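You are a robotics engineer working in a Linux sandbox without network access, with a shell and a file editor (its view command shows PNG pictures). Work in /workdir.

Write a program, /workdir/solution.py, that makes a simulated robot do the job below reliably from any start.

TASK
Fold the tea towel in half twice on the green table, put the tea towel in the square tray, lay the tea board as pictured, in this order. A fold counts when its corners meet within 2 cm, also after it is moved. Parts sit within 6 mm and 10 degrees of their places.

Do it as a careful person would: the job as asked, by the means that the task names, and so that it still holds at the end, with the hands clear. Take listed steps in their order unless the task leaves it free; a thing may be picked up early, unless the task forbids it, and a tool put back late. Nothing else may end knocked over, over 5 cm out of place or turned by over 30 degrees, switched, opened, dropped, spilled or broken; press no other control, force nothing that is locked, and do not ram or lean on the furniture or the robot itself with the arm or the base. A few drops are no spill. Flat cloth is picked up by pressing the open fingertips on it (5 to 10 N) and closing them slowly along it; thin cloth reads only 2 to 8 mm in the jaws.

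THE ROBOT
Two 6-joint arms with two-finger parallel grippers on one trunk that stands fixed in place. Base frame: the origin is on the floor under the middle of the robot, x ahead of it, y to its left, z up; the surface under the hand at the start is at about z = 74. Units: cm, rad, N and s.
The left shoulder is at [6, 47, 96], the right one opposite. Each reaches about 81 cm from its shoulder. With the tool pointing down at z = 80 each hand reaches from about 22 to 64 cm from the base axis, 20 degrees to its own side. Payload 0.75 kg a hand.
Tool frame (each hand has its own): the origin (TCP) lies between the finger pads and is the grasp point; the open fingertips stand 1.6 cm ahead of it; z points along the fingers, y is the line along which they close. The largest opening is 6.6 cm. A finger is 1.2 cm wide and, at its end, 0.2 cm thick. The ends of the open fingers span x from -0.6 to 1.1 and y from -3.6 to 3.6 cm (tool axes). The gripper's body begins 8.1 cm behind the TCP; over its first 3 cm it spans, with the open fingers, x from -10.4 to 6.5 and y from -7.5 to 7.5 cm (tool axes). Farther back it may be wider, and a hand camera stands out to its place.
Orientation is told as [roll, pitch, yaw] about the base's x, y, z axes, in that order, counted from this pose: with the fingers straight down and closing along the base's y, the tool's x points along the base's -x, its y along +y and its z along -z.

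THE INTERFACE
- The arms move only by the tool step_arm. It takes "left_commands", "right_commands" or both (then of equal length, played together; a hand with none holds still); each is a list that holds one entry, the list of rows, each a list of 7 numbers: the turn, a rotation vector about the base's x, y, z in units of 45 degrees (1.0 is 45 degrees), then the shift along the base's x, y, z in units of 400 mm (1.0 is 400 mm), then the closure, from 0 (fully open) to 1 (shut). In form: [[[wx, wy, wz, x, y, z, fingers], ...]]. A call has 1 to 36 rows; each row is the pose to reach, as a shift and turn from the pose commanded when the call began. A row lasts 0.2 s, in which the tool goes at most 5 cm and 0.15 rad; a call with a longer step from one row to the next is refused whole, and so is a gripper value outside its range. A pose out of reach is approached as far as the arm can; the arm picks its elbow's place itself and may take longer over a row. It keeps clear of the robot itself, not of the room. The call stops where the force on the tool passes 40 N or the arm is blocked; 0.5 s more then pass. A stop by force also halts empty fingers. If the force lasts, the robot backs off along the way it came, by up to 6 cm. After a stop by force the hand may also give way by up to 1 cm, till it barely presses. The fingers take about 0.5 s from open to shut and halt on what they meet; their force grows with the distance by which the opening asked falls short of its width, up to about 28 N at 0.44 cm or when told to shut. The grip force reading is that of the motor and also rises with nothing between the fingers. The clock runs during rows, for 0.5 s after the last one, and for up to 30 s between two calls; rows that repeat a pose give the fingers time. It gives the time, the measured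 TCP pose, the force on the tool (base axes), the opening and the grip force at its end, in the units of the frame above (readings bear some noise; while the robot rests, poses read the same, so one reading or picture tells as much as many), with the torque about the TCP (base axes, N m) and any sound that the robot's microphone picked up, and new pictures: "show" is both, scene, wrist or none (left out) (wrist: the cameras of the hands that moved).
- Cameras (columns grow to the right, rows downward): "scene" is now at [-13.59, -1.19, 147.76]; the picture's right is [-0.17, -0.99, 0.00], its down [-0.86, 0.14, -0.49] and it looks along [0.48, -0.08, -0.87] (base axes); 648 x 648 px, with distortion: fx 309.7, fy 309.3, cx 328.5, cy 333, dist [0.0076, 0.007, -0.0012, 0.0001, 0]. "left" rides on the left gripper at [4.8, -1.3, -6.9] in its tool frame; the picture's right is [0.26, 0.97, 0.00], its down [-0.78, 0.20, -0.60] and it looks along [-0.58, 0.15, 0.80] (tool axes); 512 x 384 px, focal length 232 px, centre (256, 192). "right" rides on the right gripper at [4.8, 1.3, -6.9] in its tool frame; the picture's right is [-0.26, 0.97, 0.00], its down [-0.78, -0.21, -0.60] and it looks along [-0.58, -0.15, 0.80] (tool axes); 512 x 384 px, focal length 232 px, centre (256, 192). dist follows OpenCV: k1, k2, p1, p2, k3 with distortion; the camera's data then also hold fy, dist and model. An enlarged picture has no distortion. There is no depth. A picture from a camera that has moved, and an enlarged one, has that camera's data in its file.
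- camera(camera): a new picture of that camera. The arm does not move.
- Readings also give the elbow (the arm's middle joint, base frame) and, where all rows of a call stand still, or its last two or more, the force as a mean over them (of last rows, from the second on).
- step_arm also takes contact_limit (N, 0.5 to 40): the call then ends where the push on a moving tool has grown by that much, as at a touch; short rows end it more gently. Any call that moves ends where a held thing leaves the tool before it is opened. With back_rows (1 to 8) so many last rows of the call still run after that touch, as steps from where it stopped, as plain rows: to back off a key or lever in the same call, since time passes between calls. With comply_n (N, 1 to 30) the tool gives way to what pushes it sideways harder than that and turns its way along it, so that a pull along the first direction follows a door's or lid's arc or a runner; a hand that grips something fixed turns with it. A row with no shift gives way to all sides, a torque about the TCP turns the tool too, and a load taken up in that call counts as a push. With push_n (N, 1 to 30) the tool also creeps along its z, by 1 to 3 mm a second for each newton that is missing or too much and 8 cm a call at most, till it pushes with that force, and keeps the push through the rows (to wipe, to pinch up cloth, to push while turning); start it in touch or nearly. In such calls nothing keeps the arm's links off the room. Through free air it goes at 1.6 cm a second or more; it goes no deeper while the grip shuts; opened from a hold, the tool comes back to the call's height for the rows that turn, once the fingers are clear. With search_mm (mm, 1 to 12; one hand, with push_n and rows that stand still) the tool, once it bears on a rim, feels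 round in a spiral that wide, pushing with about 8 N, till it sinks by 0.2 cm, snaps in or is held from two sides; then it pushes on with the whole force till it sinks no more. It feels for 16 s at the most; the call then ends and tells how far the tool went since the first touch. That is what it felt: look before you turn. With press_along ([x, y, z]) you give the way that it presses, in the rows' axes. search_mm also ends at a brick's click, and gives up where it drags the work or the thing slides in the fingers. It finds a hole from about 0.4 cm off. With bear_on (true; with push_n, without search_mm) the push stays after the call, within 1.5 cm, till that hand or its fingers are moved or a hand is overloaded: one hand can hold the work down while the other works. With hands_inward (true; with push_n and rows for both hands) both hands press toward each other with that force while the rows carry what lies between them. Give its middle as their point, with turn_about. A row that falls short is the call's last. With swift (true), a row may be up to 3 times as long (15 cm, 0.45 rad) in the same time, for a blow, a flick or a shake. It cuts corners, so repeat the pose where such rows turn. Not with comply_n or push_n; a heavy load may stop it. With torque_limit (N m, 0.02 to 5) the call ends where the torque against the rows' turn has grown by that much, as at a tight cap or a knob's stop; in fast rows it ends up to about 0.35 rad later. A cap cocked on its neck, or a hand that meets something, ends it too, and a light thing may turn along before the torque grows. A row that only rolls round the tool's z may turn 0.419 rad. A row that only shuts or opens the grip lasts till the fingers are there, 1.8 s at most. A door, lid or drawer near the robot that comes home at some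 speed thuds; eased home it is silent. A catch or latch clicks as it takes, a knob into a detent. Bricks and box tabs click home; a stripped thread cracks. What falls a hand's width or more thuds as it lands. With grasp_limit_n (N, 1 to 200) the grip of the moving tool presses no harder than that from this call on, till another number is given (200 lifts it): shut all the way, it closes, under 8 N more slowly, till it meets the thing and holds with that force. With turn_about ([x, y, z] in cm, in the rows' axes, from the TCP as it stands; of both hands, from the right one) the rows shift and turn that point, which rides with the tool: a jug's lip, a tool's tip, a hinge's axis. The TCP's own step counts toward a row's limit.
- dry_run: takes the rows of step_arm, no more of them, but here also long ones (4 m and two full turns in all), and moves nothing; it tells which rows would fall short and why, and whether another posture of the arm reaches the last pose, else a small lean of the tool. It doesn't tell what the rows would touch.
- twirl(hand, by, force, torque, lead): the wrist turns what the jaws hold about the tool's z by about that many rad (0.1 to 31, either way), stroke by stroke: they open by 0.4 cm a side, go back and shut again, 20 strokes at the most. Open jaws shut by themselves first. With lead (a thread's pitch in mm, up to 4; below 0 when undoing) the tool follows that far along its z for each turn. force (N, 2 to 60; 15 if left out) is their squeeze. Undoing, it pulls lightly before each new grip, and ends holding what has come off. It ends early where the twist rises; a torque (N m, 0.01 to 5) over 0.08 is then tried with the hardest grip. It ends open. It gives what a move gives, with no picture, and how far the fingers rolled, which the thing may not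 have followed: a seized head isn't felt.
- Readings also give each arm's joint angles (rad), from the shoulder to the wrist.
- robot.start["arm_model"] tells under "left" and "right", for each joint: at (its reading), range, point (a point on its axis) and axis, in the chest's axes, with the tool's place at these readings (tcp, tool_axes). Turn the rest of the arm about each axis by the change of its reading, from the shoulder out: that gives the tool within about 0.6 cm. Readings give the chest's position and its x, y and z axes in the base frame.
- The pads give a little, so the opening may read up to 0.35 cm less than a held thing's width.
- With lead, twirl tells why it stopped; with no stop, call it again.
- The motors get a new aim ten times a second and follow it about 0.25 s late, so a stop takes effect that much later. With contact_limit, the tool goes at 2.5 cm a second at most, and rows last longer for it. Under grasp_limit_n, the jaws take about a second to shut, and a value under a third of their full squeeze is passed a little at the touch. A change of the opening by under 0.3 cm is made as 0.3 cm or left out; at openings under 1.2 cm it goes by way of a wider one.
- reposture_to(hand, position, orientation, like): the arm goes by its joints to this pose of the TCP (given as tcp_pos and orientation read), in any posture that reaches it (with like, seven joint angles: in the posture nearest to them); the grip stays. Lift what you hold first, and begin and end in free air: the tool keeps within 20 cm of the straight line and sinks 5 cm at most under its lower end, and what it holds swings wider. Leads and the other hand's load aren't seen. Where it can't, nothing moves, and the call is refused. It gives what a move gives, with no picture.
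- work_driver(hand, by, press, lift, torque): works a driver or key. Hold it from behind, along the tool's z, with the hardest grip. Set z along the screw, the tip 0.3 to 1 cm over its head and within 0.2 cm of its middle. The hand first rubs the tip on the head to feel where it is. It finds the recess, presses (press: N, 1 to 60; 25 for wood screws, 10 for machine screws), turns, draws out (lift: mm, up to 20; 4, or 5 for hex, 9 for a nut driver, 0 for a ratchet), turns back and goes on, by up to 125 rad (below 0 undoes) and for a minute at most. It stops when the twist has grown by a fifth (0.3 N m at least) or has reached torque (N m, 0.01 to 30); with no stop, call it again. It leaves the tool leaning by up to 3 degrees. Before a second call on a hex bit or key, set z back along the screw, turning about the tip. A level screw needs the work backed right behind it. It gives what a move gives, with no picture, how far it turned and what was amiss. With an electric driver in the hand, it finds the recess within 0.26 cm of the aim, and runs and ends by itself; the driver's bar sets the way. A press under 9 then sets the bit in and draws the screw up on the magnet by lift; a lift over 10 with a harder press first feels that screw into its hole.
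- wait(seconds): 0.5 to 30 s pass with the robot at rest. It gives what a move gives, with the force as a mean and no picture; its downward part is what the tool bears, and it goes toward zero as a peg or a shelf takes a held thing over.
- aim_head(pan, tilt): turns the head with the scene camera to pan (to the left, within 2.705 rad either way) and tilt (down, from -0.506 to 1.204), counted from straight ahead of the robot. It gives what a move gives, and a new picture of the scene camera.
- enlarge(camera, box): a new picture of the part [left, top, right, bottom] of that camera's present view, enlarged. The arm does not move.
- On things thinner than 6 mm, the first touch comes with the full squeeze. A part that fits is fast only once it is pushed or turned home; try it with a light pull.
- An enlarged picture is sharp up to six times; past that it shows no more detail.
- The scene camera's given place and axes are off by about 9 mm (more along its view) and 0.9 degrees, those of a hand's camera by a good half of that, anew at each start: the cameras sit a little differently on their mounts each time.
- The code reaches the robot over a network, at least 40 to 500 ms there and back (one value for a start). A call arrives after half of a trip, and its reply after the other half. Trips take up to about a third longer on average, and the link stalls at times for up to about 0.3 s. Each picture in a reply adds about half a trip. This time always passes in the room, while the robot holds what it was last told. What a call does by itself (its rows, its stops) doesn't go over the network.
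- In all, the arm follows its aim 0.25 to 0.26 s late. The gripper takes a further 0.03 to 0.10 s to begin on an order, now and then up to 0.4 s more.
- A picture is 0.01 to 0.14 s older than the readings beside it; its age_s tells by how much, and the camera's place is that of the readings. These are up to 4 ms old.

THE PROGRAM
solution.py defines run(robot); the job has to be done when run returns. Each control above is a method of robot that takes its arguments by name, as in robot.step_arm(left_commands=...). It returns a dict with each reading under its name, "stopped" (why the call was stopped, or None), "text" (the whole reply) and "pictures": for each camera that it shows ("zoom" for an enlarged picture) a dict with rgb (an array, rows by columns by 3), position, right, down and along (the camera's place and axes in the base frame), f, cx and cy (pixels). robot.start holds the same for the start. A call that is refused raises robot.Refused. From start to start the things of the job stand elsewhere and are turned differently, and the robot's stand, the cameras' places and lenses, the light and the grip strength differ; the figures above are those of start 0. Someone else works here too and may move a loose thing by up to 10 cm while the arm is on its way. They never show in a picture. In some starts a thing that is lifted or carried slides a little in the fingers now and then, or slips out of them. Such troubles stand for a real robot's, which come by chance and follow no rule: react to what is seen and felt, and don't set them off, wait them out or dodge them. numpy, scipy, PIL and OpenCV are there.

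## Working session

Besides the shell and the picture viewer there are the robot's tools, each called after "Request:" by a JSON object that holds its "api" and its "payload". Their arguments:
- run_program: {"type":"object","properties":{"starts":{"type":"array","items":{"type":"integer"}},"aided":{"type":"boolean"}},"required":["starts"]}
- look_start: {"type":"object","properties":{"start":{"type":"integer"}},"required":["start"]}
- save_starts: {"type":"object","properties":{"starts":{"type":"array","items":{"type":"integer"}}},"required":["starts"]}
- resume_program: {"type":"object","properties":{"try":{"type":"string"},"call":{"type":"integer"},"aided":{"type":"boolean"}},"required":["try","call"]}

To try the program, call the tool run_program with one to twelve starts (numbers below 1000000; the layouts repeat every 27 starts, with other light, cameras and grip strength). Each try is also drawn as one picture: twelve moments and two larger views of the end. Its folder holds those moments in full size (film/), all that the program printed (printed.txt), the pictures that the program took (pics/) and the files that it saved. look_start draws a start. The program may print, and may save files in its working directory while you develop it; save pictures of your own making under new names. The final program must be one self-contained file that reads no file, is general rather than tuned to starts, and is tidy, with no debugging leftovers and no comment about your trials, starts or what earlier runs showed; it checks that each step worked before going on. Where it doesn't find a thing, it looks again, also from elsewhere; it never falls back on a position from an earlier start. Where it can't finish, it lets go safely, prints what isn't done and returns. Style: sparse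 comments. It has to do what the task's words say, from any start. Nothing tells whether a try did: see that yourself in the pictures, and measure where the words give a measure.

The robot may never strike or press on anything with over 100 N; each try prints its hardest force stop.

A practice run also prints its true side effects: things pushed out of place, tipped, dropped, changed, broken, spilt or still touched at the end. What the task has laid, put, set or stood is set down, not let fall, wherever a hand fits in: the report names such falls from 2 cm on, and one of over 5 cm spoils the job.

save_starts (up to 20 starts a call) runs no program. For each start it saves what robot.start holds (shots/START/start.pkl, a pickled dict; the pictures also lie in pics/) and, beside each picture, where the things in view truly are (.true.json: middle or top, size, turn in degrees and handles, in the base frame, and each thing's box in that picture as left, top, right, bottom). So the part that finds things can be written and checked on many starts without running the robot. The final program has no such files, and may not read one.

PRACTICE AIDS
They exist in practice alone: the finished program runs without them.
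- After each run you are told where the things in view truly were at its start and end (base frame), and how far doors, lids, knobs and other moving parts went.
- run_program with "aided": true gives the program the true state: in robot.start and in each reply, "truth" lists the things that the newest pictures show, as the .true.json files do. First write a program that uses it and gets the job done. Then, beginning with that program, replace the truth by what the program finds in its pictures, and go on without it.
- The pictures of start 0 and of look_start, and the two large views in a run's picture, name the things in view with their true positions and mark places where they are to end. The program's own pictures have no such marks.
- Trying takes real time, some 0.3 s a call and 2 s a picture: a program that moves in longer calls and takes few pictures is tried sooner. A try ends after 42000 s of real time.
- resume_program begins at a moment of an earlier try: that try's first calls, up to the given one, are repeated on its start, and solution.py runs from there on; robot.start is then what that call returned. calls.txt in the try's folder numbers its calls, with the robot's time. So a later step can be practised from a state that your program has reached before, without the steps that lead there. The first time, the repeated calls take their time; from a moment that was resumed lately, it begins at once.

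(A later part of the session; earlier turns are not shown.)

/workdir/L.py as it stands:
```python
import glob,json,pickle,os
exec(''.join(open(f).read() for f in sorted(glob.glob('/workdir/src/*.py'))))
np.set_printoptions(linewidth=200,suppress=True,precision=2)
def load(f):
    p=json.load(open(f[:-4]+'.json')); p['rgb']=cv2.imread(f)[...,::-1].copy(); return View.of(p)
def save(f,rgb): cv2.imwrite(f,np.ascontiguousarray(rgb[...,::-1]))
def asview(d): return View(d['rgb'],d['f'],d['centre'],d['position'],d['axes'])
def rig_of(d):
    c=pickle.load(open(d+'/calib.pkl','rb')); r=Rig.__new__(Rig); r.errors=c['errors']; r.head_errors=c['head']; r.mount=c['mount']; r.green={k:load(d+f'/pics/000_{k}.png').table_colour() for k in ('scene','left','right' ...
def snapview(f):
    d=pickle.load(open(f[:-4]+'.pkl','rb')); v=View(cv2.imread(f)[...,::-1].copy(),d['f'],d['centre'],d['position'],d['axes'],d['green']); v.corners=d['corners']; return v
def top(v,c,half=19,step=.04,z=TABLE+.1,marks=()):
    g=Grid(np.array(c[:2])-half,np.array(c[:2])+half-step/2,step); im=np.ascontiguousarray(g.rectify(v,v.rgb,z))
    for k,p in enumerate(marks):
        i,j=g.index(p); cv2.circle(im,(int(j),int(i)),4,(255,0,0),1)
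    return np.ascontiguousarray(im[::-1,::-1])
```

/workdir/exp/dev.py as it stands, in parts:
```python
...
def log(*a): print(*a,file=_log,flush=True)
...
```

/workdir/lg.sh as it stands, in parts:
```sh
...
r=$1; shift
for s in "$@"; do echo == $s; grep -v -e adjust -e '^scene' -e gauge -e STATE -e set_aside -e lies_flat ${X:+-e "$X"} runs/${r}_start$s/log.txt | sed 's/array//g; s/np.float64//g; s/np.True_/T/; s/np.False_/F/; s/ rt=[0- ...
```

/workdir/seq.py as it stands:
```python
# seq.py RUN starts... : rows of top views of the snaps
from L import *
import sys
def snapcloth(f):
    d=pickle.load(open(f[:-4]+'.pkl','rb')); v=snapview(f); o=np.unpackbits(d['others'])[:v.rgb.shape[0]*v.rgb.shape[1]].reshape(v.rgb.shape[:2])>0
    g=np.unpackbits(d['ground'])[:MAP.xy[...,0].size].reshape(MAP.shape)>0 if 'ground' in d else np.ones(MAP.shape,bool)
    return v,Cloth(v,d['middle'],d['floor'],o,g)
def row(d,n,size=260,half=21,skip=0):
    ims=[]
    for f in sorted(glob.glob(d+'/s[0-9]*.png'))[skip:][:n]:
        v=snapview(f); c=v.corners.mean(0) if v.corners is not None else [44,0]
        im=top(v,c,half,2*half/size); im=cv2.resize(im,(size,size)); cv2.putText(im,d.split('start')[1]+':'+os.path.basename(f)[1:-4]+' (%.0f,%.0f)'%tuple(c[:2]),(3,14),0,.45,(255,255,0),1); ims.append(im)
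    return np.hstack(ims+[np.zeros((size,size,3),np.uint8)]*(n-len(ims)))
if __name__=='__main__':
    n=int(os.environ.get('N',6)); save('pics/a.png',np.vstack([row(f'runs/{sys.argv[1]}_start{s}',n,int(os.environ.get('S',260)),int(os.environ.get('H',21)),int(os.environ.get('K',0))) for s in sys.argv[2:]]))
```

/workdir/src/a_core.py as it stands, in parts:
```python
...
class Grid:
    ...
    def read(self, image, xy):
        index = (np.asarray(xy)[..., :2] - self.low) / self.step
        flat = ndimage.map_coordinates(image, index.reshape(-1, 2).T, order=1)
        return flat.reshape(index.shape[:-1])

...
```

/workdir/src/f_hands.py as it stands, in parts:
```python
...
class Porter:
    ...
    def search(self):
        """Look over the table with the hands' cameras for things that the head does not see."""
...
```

```bash
cd /workdir && ls -d runs/068* && for s in $(ls -d runs/068* | sed 's/.*start//'); do echo "== $s"; cat runs/068_start$s/printed.txt | cut -c1-200 | head -8; awk '/halving/{f=1} f' runs/068_start$s/log.txt | grep pinch | grep -v unpinch | sed 's/array//g; s/np.float64//g; s/  */ /g' | cut -c1-230; done
```

```text
runs/068_start0
runs/068_start13
runs/068_start14
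runs/068_start17
runs/068_start18
runs/068_start2
runs/068_start21
runs/068_start24
runs/068_start3
runs/068_start4
runs/068_start7
runs/068_start9
== 0
trouble enough
== 13
trouble enough
== 14
flat after 8 [27.7, 28.2, 28.5, 28.5, 39.3, 40.5]
fold1 right T=c3 [1.3, 1.7]
fold2 3.8 c1(0.3,1.3,z0.3) c0(0.8,-0.1,z0.1) c2(0.4,0.7,z0.1) c3(-1.7,-1.9,z0.1)
iron 3.8 c1(0.3,1.3,z0.3) c0(0.8,-0.1,z0.1) c2(0.4,0.7,z0.1) c3(-1.7,-1.9,z0.1)
tray 3.5 c1(0.2,1.2,z0.8) c0(0.3,-0.2,z0.6) c2(0.7,0.9,z0.6) c3(-1.2,-2.0,z0.6)
coax 3.9 c3(-0.9,-2.4,z0.9) c1(0.2,1.3,z0.8) c0(0.0,0.1,z0.6) c2(0.7,1.1,z0.6)
coax 4.4 c3(-0.8,-2.9,z1.0) c1(0.2,1.5,z0.8) c0(-0.0,0.2,z0.6) c2(0.6,1.2,z0.6)
#204 t=331.2 pinch True [('left', ([44.49, 12.3 ]), -90, 0, 'tip-aim', ([-0.05, -0.19, 0.06]), 0.14), ('right', ([ 44.03, -12.3 ]), -90, 0, 'tip-aim', ([-0.29, -0.27, 0.2 ]), 0.29)]
#221 t=370.9 pinch True [('right', ([42.75, -8.31]), 90, 32, 'tip-aim', ([-0.08, -0.28, 0.45]), 0.52)]
#229 t=386.7 pinch True [('left', ([43.01, 0.3 ]), -90, 41, 'tip-aim', ([-0.25, -0.21, 0.18]), 0.4)]
#252 t=426.6 pinch True [('left', ([40.93, -1.57]), -95, 22, 'tip-aim', ([-0.44, 0.04, 0.32]), 0.85)]
== 17
flat after 4 [28.2, 28.3, 28.4, 28.4, 39.6, 40.5]
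#156 t=245.4 pinch True [('left', ([44.56, 6.42]), 88, 0, 'tip-aim', ([0.03, 0.04, 0.12]), 0.71), ('right', ([ 43.63, -18.06]), 88, 0, 'tip-aim', ([ 0.04, -0.12, 0.24]), 0.21)]
== 18
flat after 9 [27.8, 27.8, 28.1, 28.5, 39.0, 40.4]
fold1 right T=c3 [0.6, 1.2]
#238 t=420.4 pinch True [('left', ([45.98, -1.24]), -95, 30, 'tip-aim', ([-0.18, 0.05, 0.28]), 0.19), ('right', ([ 43.91, -25.8 ]), -95, 0, 'tip-aim', ([-0.39, -0.22, 0.22]), 0.24)]
#255 t=459.0 pinch True [('right', ([ 40.66, -15.01]), 87, 32, 'tip-aim', ([0.12, 0.12, 0.5 ]), 0.26)]
#273 t=491.4 pinch False [('left', ([40.62, -6.1 ]), -93, 41, 'tip-aim', ([-0.32, 0.87, 2.07]), 6.1)]
== 2
trouble enough
== 21
flat after 4 [27.8, 28.2, 28.4, 28.6, 39.3, 40.6]
fold1 left T=c1 [2.5, 3.5]
fold2 13.3 c1(1.0,-1.1,z0.5) c2(1.1,-4.4,z0.3) c0(-2.6,8.4,z0.1) c3(0.4,-3.0,z0.1)
tray 7.4 c1(-1.2,-0.2,z1.2) c2(0.9,-2.8,z0.7) c0(-0.8,4.3,z0.6) c3(1.0,-1.3,z0.6)
coax 7.5 c1(-0.5,-0.2,z1.3) c2(0.9,-2.8,z0.7) c0(-1.1,4.4,z0.6) c3(0.7,-1.4,z0.6)
coax 7.8 c1(-0.6,-0.5,z1.6) c2(0.8,-2.9,z1.0) c0(-0.9,4.7,z0.6) c3(0.7,-1.3,z0.6)
#143 t=230.6 pinch True [('left', ([48.11, 10.35]), 82, 0, 'tip-aim', ([ 0.09, -0.24, 0.09]), 0.18), ('right', ([ 44.8 , -13.94]), 82, 0, 'tip-aim', ([0.05, 0.09, 0.21]), 0.62)]
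#160 t=269.9 pinch True [('right', ([42.92, -4.01]), 87, 32, 'tip-aim', ([0.11, 0.18, 0.49]), 0.6)]
#167 t=283.5 pinch True [('left', ([42.91, 5.24]), -93, 41, 'tip-aim', ([ 0.01, -0.12, 0.38]), 0.8)]
#206 t=349.6 pinch True [('left', ([42.41, -6.97]), -98, 36, 'tip-aim', ([-0.34, 0.06, 0.46]), 0.88)]
== 24
trouble enough
== 3
trouble enough
== 4
flat after 4 [27.6, 28.2, 28.4, 28.5, 39.1, 40.6]
fold1 right T=c3 [0.8, 1.6]
fold2 4.8 c3(1.5,2.0,z0.4) c0(0.4,-2.7,z0.1) c1(-1.3,-1.3,z0.1) c2(-0.6,2.0,z0.1)
tray 4.0 c3(-0.1,1.6,z1.1) c0(0.8,-2.2,z0.6) c1(-0.6,-1.1,z0.6) c2(-0.1,1.7,z0.6)
#190 t=335.6 pinch True [('left', ([48.74, 21.94]), -97, 0, 'tip-aim', ([-0.51, 0.08, 0.14]), 0.18), ('right', ([45.74, -2.41]), -97, -22, 'tip-aim', ([-0.35, -0.13, 0.51]), 0.18)]
#208 t=375.0 pinch True [('right', ([41.46, -3.9 ]), 92, 32, 'tip-aim', ([-0.31, -0.15, 0.49]), 0.18)]
#215 t=393.1 pinch True [('left', ([41.6 , 4.61]), -88, 41, 'tip-aim', ([ 0.1 , -0.07, 0.47]), 0.29)]
#232 t=425.8 pinch True [('left', ([41.07, 1.73]), -92, 12, 'tip-aim', ([0.02, 0.02, 0.48]), 0.58)]
== 7
flat after 4 [27.7, 28.3, 28.3, 28.3, 39.1, 40.5]
fold1 left T=c1 [1.0, 2.9]
fold2 5.5 c1(1.2,0.1,z0.4) c2(0.2,-2.9,z0.4) c0(-1.1,2.4,z0.1) c3(-0.3,0.4,z0.1)
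tray 5.9 c1(-0.3,-0.4,z0.9) c2(1.2,-2.9,z0.8) c0(-0.7,2.6,z0.6) c3(-0.3,0.7,z0.6)
coax 5.9 c2(1.0,-2.9,z1.1) c1(0.0,-0.6,z1.0) c0(-0.7,2.7,z0.6) c3(-0.3,0.7,z0.6)
#165 t=258.9 pinch True [('left', ([44.37, 11.91]), 89, 0, 'tip-aim', ([0.07, 0.01, 0.09]), 0.89), ('right', ([ 43.86, -12.43]), 89, 0, 'tip-aim', ([0.03, 0.21, 0.29]), 0.46)]
#182 t=291.6 pinch True [('right', ([43.61, -4.51]), 94, 32, 'tip-aim', ([-0.05, 0.17, 0.56]), 0.2)]
#189 t=308.2 pinch True [('left', ([41.67, 3.61]), -86, 41, 'tip-aim', ([ 0.06, -0.06, 0.4 ]), 0.73)]
#206 t=337.4 pinch True [('left', ([42.52, 3.77]), -101, 12, 'tip-aim', ([-0.41, 0.16, 0.31]), 0.92)]
== 9
flat after 11 [28.0, 28.1, 28.3, 28.4, 39.7, 40.1]
fold1 left T=c1 [1.2, 2.3]
fold2 2.3 c1(0.5,-0.1,z0.5) c3(-0.5,1.1,z0.3) c0(-0.9,-0.2,z0.2) c2(0.9,-0.7,z0.1)
tray 2.0 c1(-0.8,-0.3,z1.5) c3(0.5,1.1,z1.0) c0(0.2,-0.0,z0.9) c2(0.1,-0.7,z0.7)
coax 2.4 c1(-0.3,-0.6,z1.7) c2(0.3,-0.7,z1.3) c0(-0.1,-0.1,z1.1) c3(0.1,1.4,z0.6)
#267 t=489.8 pinch True [('left', ([47.58, 9.94]), 86, 0, 'tip-aim', ([-0.27, 0.39, 0.08]), 0.45), ('right', ([ 45.41, -14.66]), 86, 0, 'tip-aim', ([ 0.06, -0.03, 0.23]), 0.28)]
#284 t=531.7 pinch True [('right', ([42.21, -3.33]), 92, 32, 'tip-aim', ([-0.24, -0.15, 0.53]), 0.56)]
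#291 t=546.2 pinch True [('left', ([41.97, 5.4 ]), -88, 41, 'tip-aim', ([0.06, 0.09, 0.4 ]), 0.36)]
#308 t=583.7 pinch True [('left', ([44.1 , -2.05]), -95, 30, 'tip-aim', ([ 0.09, -0.14, 0.43]), 0.78)]
```

```bash
cd /workdir && cat src/d_scene.py src/e_porter.py
```

```text
# ---------------------------------------------------------------- what stands where

TRAY_SIZE = np.array([21.5, 21.5])
TRAY_FLOOR, TRAY_RIM, BOARD_RIM = TABLE + 0.5, TABLE + 3.0, TABLE + 2.2
SQUARE = np.array([[1.0, 1.0], [-1.0, 1.0], [-1.0, -1.0], [1.0, -1.0]]) / 2
FOLDING_SIZE = np.array([36.0, 33.0])
MAP = Grid(*WORK_AREA, 0.4)
OWN_BODY = 82.3 * (MAP.xy[..., 0] < 18.3)


def within(place, size, xy):
    return np.all(np.abs((xy[..., :2] - place[:2]) @ rz(place[2])[:2, :2]) <= size / 2, -1)


def enclosing_box(points):
    """Place (x, y, yaw) and size of the least rectangle round some points, with its shorter side first."""
    centre, size, degrees = cv2.minAreaRect(np.float32(points))
    return np.append(centre, np.radians(degrees + 90 * (size[0] > size[1]))), np.sort(size)


def wooden_box(view, size):
    grid = Grid(*WORK_AREA, 0.15)
    wood = grown(shrunk(grid.rectify(view, view.tones["wood"], TABLE + 1.3) > 0.5, 1), 1)
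    broad = grown(shrunk(ndimage.binary_fill_holes(grown(wood, 3)), 17), 22)
    for part in (wood & broad, wood):
        labels, _ = ndimage.label(grown(part, 3))
        for label in np.flatnonzero(np.bincount(labels[part]) * grid.step ** 2 > 100):
            place, sides = enclosing_box(grid.outline(part & (labels == label)))
            if np.all((sides > size - 1.5) & (sides < size + 3.5)):
                return place
    return None


def towel_patch(view, grid, others, ground, z):
    """The cells that the towel covers: its checks, and the white between them."""
    cloth, blue, navy, lit = (ground & (grid.rectify(view, view.tones[tone] * ~others, z) > 0.5)
                              for tone in ("cloth", "blue", "navy", "lit"))
    checked = np.min([grid.ring_mean(mask, 0, 4.5) for mask in (navy, blue & ~navy & lit, cloth & ~blue)], 0)
    if checked.max() < 0.07:
        return np.zeros(grid.shape, bool)
    speck = 0.25 / grid.step
    near = grid.distance_to(grown(shrunk(blue, speck), speck)) < 2.2
    labels, _ = ndimage.label(near & shrunk(grown(cloth, speck), speck))
    totals = np.bincount(labels[checked > checked.max() / 2])
    return ndimage.binary_fill_holes(labels == 1 + np.argmax(totals[1:]))


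class Scene:
    """The board, the tray, the tea things, the towel and whatever else is in the way, as last seen."""

    def __init__(self, rig, board, view):
        self.rig, self.board, self.tray = rig, board, None
        self.board_box = wooden_box(view, BOARD_SIZE)
        self.loose, self.laid = [], []
        self.study(view)

    def survey(self):
        self.rig.park()
        self.study(self.rig.calibrated("scene", self.rig.raw_panorama()))

    def study(self, view):
        self.view = view
        self.follow_board(wooden_box(view, BOARD_SIZE))
        tray = wooden_box(view, TRAY_SIZE)
        self.tray = self.tray if tray is None else tray
        if self.tray is None:
            raise Trouble("the tray is not in sight")
        self.loose = []
        known = self.spot(view, *WORK_AREA)
        self.ground = self.table_top(view)
        self.towel = towel_patch(view, MAP, known, self.ground, TABLE + 0.3)
        for place, size, top in ((self.board, BOARD_SIZE, BOARD_RIM), (self.tray, TRAY_SIZE, TRAY_RIM)):
            box = on_board(place, SQUARE * (size + 0.6))
            known |= fill_hull(np.zeros(known.shape, np.uint8), view.project(np.r_[at(box, TABLE), at(box, top)])) > 0
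        self.map_clutter(view, known)

    def follow_board(self, box):
        if box is None or self.board_box is None:
            return
        turned = wrap(2 * (box[2] - self.board_box[2])) / 2
        if norm(box[:2] - self.board_box[:2]) > 0.4 or abs(turned) > 0.03:
            motion = np.append(box[:2], turned)
            for thing in self.laid:
                thing.foot = on_board(motion, thing.foot - at(self.board_box, 0.0))
                thing.yaw += turned
            self.board = np.append(on_board(motion, self.board[:2] - self.board_box[:2]), self.board[2] + turned)
            self.board_box = box

    def missing(self, kind):
        return kind.count - sum(thing.kind is kind for thing in self.loose + self.laid)

    def pixels_of_things(self, view):
        pixels = np.zeros(view.rgb.shape[:2], bool)
        for thing in self.laid + self.loose:
            pixels |= silhouette(view, thing) > 0
        return pixels

    def spot(self, view, low, high):
        """Add the things that a view shows and that are not known yet; gives the pixels of all known ones."""
        known = self.pixels_of_things(view)
        found = [thing for kind in KINDS if self.missing(kind) for thing in find(view, kind, low, high, TABLE)]
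        for thing in found:
            thing.proof -= 0.15 * (thing.kind is LID)
        for thing in sorted(found, key=lambda thing: -thing.proof):
            pixels = silhouette(view, thing) > 0
            if thing.proof > 0.6 and self.missing(thing.kind) and known[pixels].mean() < 0.5:
                rim = thing.kind.rims[0][1]
                raised = at(view.on_plane(view.project(thing.foot + rim * UP), DECK + rim), DECK)
                if within(self.board, BOARD_SIZE, raised):
                    thing.foot = raised
                self.loose.append(thing)
                known |= pixels
        return grown(known, 3)

    def table_top(self, view):
        green = shrunk(MAP.rectify(view, view.tones["green"] * view.tones["lit"], TABLE) > 0.5, 2)
        labels, _ = ndimage.label(green)
        green &= np.bincount(labels[green], minlength=labels.max() + 1)[labels] > 300
        top = np.argwhere(grown(green, 2) | within(self.board, BOARD_SIZE, MAP.xy))[:, ::-1]
        return fill_hull(np.zeros(MAP.shape, np.uint8), top) > 0

    def map_clutter(self, view, known):
        """The heights of unknown things, as far as their silhouettes allow."""
        strange = np.float32(grown(shrunk((view.tones["green"] == 0) & ~known, 2), 2))
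        column = shrunk(self.ground, 3) & (MAP.rectify(view, view.tones["seen"], TABLE) > 0.5)
        rise = np.zeros(MAP.shape)
        for height in np.arange(0.3, 16):
            column &= MAP.rectify(view, 1 - strange, TABLE + height) < 0.5
            rise += column
        self.clutter = TABLE + np.where(grown(self.towel, 2), 0, np.where(rise > 15, 30, np.minimum(rise, 8)))

    def floor(self, xy):
        if within(self.board, BOARD_SIZE, xy):
            return DECK
        return TRAY_FLOOR if within(self.tray, TRAY_SIZE, xy) else TABLE

    def heights(self, without=(), towel=4.0):
        heights = TABLE + self.towel * np.minimum(0.5 + MAP.distance_to(~self.towel), towel)
        heights = np.max([heights, self.clutter, OWN_BODY], 0)
        for place, size, rim, floor in ((self.board, BOARD_SIZE, BOARD_RIM, DECK),
                                        (self.tray, TRAY_SIZE, TRAY_RIM, TRAY_FLOOR)):
            level = np.where(within(place, size - 1.8, MAP.xy), floor, rim)
            heights = np.maximum(heights, level * within(place, size, MAP.xy))
        for thing in self.loose + self.laid:
            if thing not in without:
                heights = np.maximum(heights, np.maximum(body_heights(thing), limb_heights(thing)))
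        return heights

    def folding_place(self):
        """The middle of the patch of table that suits both hands best and needs the least clearing."""
        window = tuple(int(side / MAP.step) | 1 for side in FOLDING_SIZE[::-1])
        blocked = (self.heights(self.loose, towel=0) > TABLE) | ~self.ground
        cost = 300 * (1 - cv2.blur(np.float32(~blocked), window, borderType=cv2.BORDER_CONSTANT))
        cost += 0.2 * np.abs(MAP.xy[..., 0] - 44) + 0.1 * np.abs(MAP.xy[..., 1])
        for thing in self.loose:
            cost += 0.5 * within(at(thing.foot, 0.0), FOLDING_SIZE + 2 * thing.kind.span, MAP.xy)
        return MAP.peak(-cv2.GaussianBlur(cost, (0, 0), 1.5))


def body_heights(thing):
    radii, heights = np.array(thing.kind.outline[::-1]).T
    widest = np.argmax(radii) + 1
    distance = norm(MAP.xy - thing.foot[:2])
    return (thing.foot[2] + np.interp(distance, radii[:widest], heights[:widest])) * (distance < radii.max())


def limb_heights(thing):
    limbs = thing.kind is POT and within(np.append(thing.foot[:2], thing.yaw), np.array([13.0, 1.2]), MAP.xy)
    return (thing.foot[2] + 5.3) * limbs * np.ones(MAP.shape)


# ---------------------------------------------------------------- planning grasps and ways

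LEANS = np.radians([0, 10, 20, 30, 38, 45, 50, 55, 60])
YAWS = np.radians(np.arange(0, 360, 10))


@cache
def gripper_points(opening):
    """Points on the gripper's hull in tool axes, each with how far it lies behind the fingertips."""
    points = [[x, side * (opening / 2 + y), TIP - back] for back in (0, 0.7, 1.4, 2.2, 3.5, 5, 6.5, 8) for side in (1, -1)
              for x in (-0.6 - 0.1 * back, 0, 0.6 + 0.22 * back) for y in (0, 0.3 + 0.33 * back)]
    points += [[x, y, -6.4] for x in (3.0, 6.5) for y in (-2.5, 0, 2.5)]
    points += [[x, y, z] for x in (-3.5, 0, 3.5) for y in (-7.5, -5.2, 5.2, 7.5) for z in (-8.1, -12)]
    points += [[x, y, z] for z, back in ((-8.1, -10.4), (-10.7, -10.4), (-13.3, -12.3), (-16, -12.3))
               for x in np.linspace(back, 6.5, 8) for y in (-3.3, 0, 3.3)]
    points += [[x, y, z] for x in (-5, 0, 5) for y in (-4, 0, 4) for z in (-19, -22.5)]
    return np.array(points), np.minimum(TIP - np.array(points)[:, 2], 9)


class Room:
    """Tells how far the gripper stays from a map of heights."""

    def __init__(self, heights):
        self.levels = TABLE + np.r_[np.arange(0, 10, 0.25), 20]
        self.gaps = np.stack([MAP.distance_to(heights > level + 0.01) for level in self.levels]) - MAP.step / 2

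    def spare(self, position, axes, opening):
        points, back = gripper_points(opening)
        points = position + points @ axes.T
        level = np.searchsorted(self.levels, points[:, 2] + 0.05 - 0.1 * back) - 1
        gaps = self.gaps[(np.maximum(level, 0), *MAP.index(points))]
        return np.where((level < 0) & (back > 2), -1, gaps - 0.08 * back).min()


def grasp_pose(thing, lean, yaw):
    kind, axes = thing.kind, tool(yaw, lean, yaw)
    height = kind.grip + (0.1 if kind is POT else 0.3) * np.sin(lean)
    return thing.foot + height * UP + (kind.depth - TIP) * axes[:, 2], axes


def grasp_costs(hand, thing, room):
    """What each grasp costs, by lean and by yaw from the thing's own; infinite if blocked or out of reach."""
    costs = np.full((len(LEANS), len(YAWS)), np.inf)
    distance = norm((thing.foot - SHOULDER[hand])[:2])
    off = np.abs(wrap(thing.yaw + YAWS - bearing(hand, thing.foot)))
    for row, lean in enumerate(LEANS):
        near_enough = np.hypot(distance - 22 * np.sin(lean) * np.cos(off), 20 * np.sin(lean) * np.sin(off)) < 60
        for column in np.flatnonzero(near_enough & (off < (1.5 if row and distance > 40 else 2.7))):
            position, axes = grasp_pose(thing, lean, thing.yaw + YAWS[column])
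            spare = room.spare(position, axes, thing.kind.jaws())
            effort = strain(hand, position, axes) if spare > 0.1 else 1
            if effort < 1:
                costs[row, column] = 1.5 * effort ** 2 + 3 * max(0, 1 - spare) + 0.15 * off[column]
    return costs + LEANS[:, None] * (1.5 if thing.kind in (CUP, INFUSER, LID) else 2.5)


@dataclass
class Plan:
    cost: float
    hand: str
    lean: float
    taking: float   # the hand's yaw from the thing's own, where it is taken and where it is set down
    setting: float


def best_plan(kind, taking, setting):
    """Join the grasp costs of both hands at two places. The pot keeps its yaw in the hand."""
    plans = []
    for hand in HANDS:
        if kind is POT:
            total = taking[hand] + setting[hand]
            row, first = np.unravel_index(np.argmin(total), total.shape)
            last = first
        else:
            total = taking[hand].min(1) + setting[hand].min(1)
            row = np.argmin(total)
            first, last = np.argmin(taking[hand][row]), np.argmin(setting[hand][row])
        plans.append(Plan(total.min(), hand, LEANS[row], YAWS[first], YAWS[last]))
    return min(plans, key=lambda plan: plan.cost)


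def shortest_way(cost, start, end):
    """The cheapest way over the map, smoothed, in steps of about 1 cm."""
    cost = cost[::2, ::2]
    node = np.arange(cost.size).reshape(cost.shape)
    pairs = [(node[:-1], node[1:]), (node[:, :-1], node[:, 1:]), (node[:-1, :-1], node[1:, 1:]),
             (node[:-1, 1:], node[1:, :-1])]
    a, b = (np.concatenate([pair[k].ravel() for pair in pairs]) for k in (0, 1))
    xy = MAP.xy[::2, ::2].reshape(-1, 2)
    graph = coo_matrix((norm(xy[a] - xy[b]) * (cost.flat[a] + cost.flat[b]), (a, b)), shape=(cost.size,) * 2)
    first, last = (np.argmin(norm(xy - point[:2])) for point in (start, end))
    onward = dijkstra(graph, directed=False, indices=last, return_predecessors=True)[1]
    nodes = [first]
    while nodes[-1] != last:
        nodes.append(onward[nodes[-1]])
    way = np.vstack([start[:2], xy[nodes][1:-1], end[:2]])
    straight = np.linspace(way[0], way[-1], len(way))
    way[1:-1] = (straight + ndimage.gaussian_filter1d(way - straight, 1.5, axis=0))[1:-1]
    return way


def carry_route(scene, thing, place, plan):
    """Waypoints that keep a held thing low, round what stands in the way where that is possible."""
    hand, kind = plan.hand, thing.kind
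    heights = scene.heights([thing], towel=6.5).astype(np.float32)
    tall = heights > TABLE + 20
    heights[tall] = TABLE
    radius = norm(MAP.xy - SHOULDER[hand][:2])
    ends = [norm((end.foot - SHOULDER[hand])[:2]) for end in (thing, place)]
    awkward = np.maximum(radius - max(*ends, 55), 0) + np.maximum(min(*ends, 27 + 20 * np.sin(plan.lean)) - radius, 0)
    rise = cv2.dilate(heights, disc((kind.span + 2.4) / MAP.step)) - TABLE
    awkward += 3 * np.maximum(13 - MAP.distance_to(tall), 0) + 2 * ~shrunk(scene.ground, 6)
    way = shortest_way(1 + 0.3 * rise ** 2 + 5 * awkward, thing.foot, place.foot)
    offs = [wrap(end.yaw + yaw - bearing(hand, end.foot)) for end, yaw in ((thing, plan.taking), (place, plan.setting))]
    count = int(max(len(way) / 3.2, abs(offs[1] - offs[0]) / 0.1)) + 2
    way = np.stack([np.interp(np.linspace(0, len(way) - 1, count), np.arange(len(way)), v) for v in way.T], 1)
    padded = cv2.dilate(heights, disc(1.2 / MAP.step))
    body = np.vstack([at(radius * CIRCLE[::4], 0.0) for radius in np.arange(0.1, kind.radius + 0.2, 0.7)])
    poses, needs = [], []
    for xy, off in zip(way, np.linspace(*offs, count)):
        yaw = bearing(hand, xy) + off
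        position, axes = grasp_pose(Thing(kind, at(xy, 0.0)), plan.lean, yaw)
        points = [at(xy, 0.0) + body, position + gripper_points(kind.width)[0] @ axes.T]
        for limb in POT_LIMBS if kind is POT else ():
            points.append(at(xy + limb[:, :1] * heading(yaw - plan.taking), limb[:, 1] - 0.8))
        points = np.vstack(points)
        poses.append((position, axes))
        needs.append(np.max(padded[MAP.index(points)] - points[:, 2]) + 1.7)
    needs = ndimage.maximum_filter1d(needs, 3)
    needs = np.max([need - 2.5 * np.abs(np.arange(count) - k) for k, need in enumerate(needs)], 0)
    return [(position + need * UP, axes, None) for (position, axes), need in zip(poses, needs)]
```

```bash
cd /workdir && cat > /tmp/f1.py <<'E'
import re,sys,glob,ast,numpy as np
np.set_printoptions(precision=1,suppress=True)
for d in sorted(glob.glob('runs/0[3-6]*_start*')):
    try: L=open(d+'/log.txt').read().split('\n')
    except: continue
    for i,l in enumerate(L):
        if 'fold_once' in l and '-> True' in l:
            s=[x for x in L[i:] if 'SNAP' in x]
            if not s: continue
            m=re.search(r'(\[\[.*?\]\])',s[0]); c=np.array(ast.literal_eval(m.group(1)))
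            o=np.argsort(c[:,0]); out=[]
            for p in (o[:2],o[2:]):
                t,b=sorted(p,key=lambda k:-c[k,2]); out.append((c[t]-c[b]))
            print(d[5:],'near',out[0],'far',out[1],s[0][-10:])
E
python3 /tmp/f1.py; N=12 S=160 python3 seq.py 068 14 18 4 7 9 21
```

```text
060_start14 near [-1.6  0.5  0.1] far [-1.4 -1.   0. ] ] top 75.8
060_start18 near [ 2.1 -8.5  0.7] far [-0.6  0.3  0. ] ] top 76.8
060_start24 near [ 1.9 -0.4  0.2] far [-1.2 -2.1  0. ] ] top 76.1
060_start4 near [-20.8  -9.1   0. ] far [-5.9  4.5  0. ] ] top 78.9
060_start9 near [ 2.4 -0.9  2.4] far [-0.1  0.7  0. ] ] top 77.3
068_start14 near [1.1 1.2 0.3] far [-1.2 -0.4  0. ] ] top 75.4
068_start18 near [0.5 0.3 0.1] far [0.8 0.2 0.9] ] top 75.5
068_start21 near [ 0.3 -3.5  0.1] far [-0.3  2.5  0.1] ] top 76.1
068_start4 near [ 0.5 -0.7  1.4] far [ 0.2 -0.7  0.2] ] top 77.2
068_start7 near [-0.9  2.8  0.1] far [ 0.4 -0.9  0.2] ] top 76.7
068_start9 near [-0.6 -2.2  0.3] far [-0.6  1.   0. ] ] top 76.8
```

View /workdir/pics/a.png

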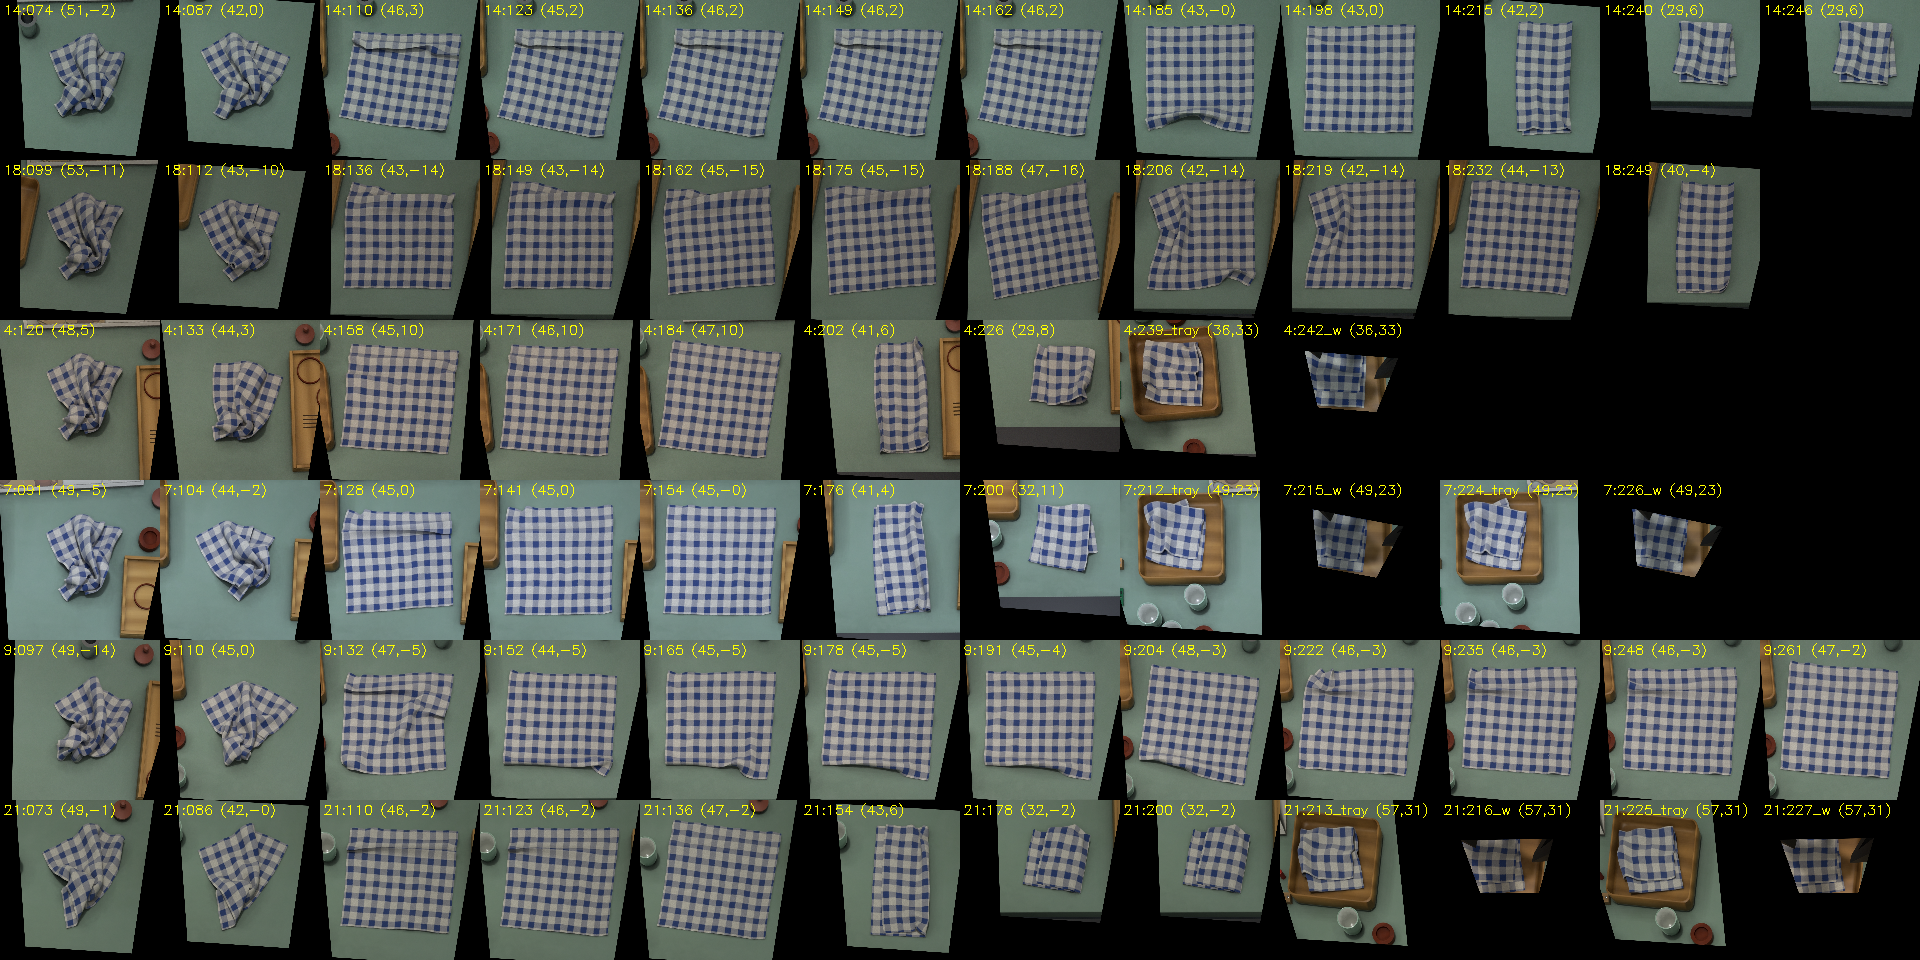

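```bash
cd /workdir && N=10 S=190 K=2 H=19 python3 seq.py 068 0 13 2 3 24
```

```text
(no output)
```

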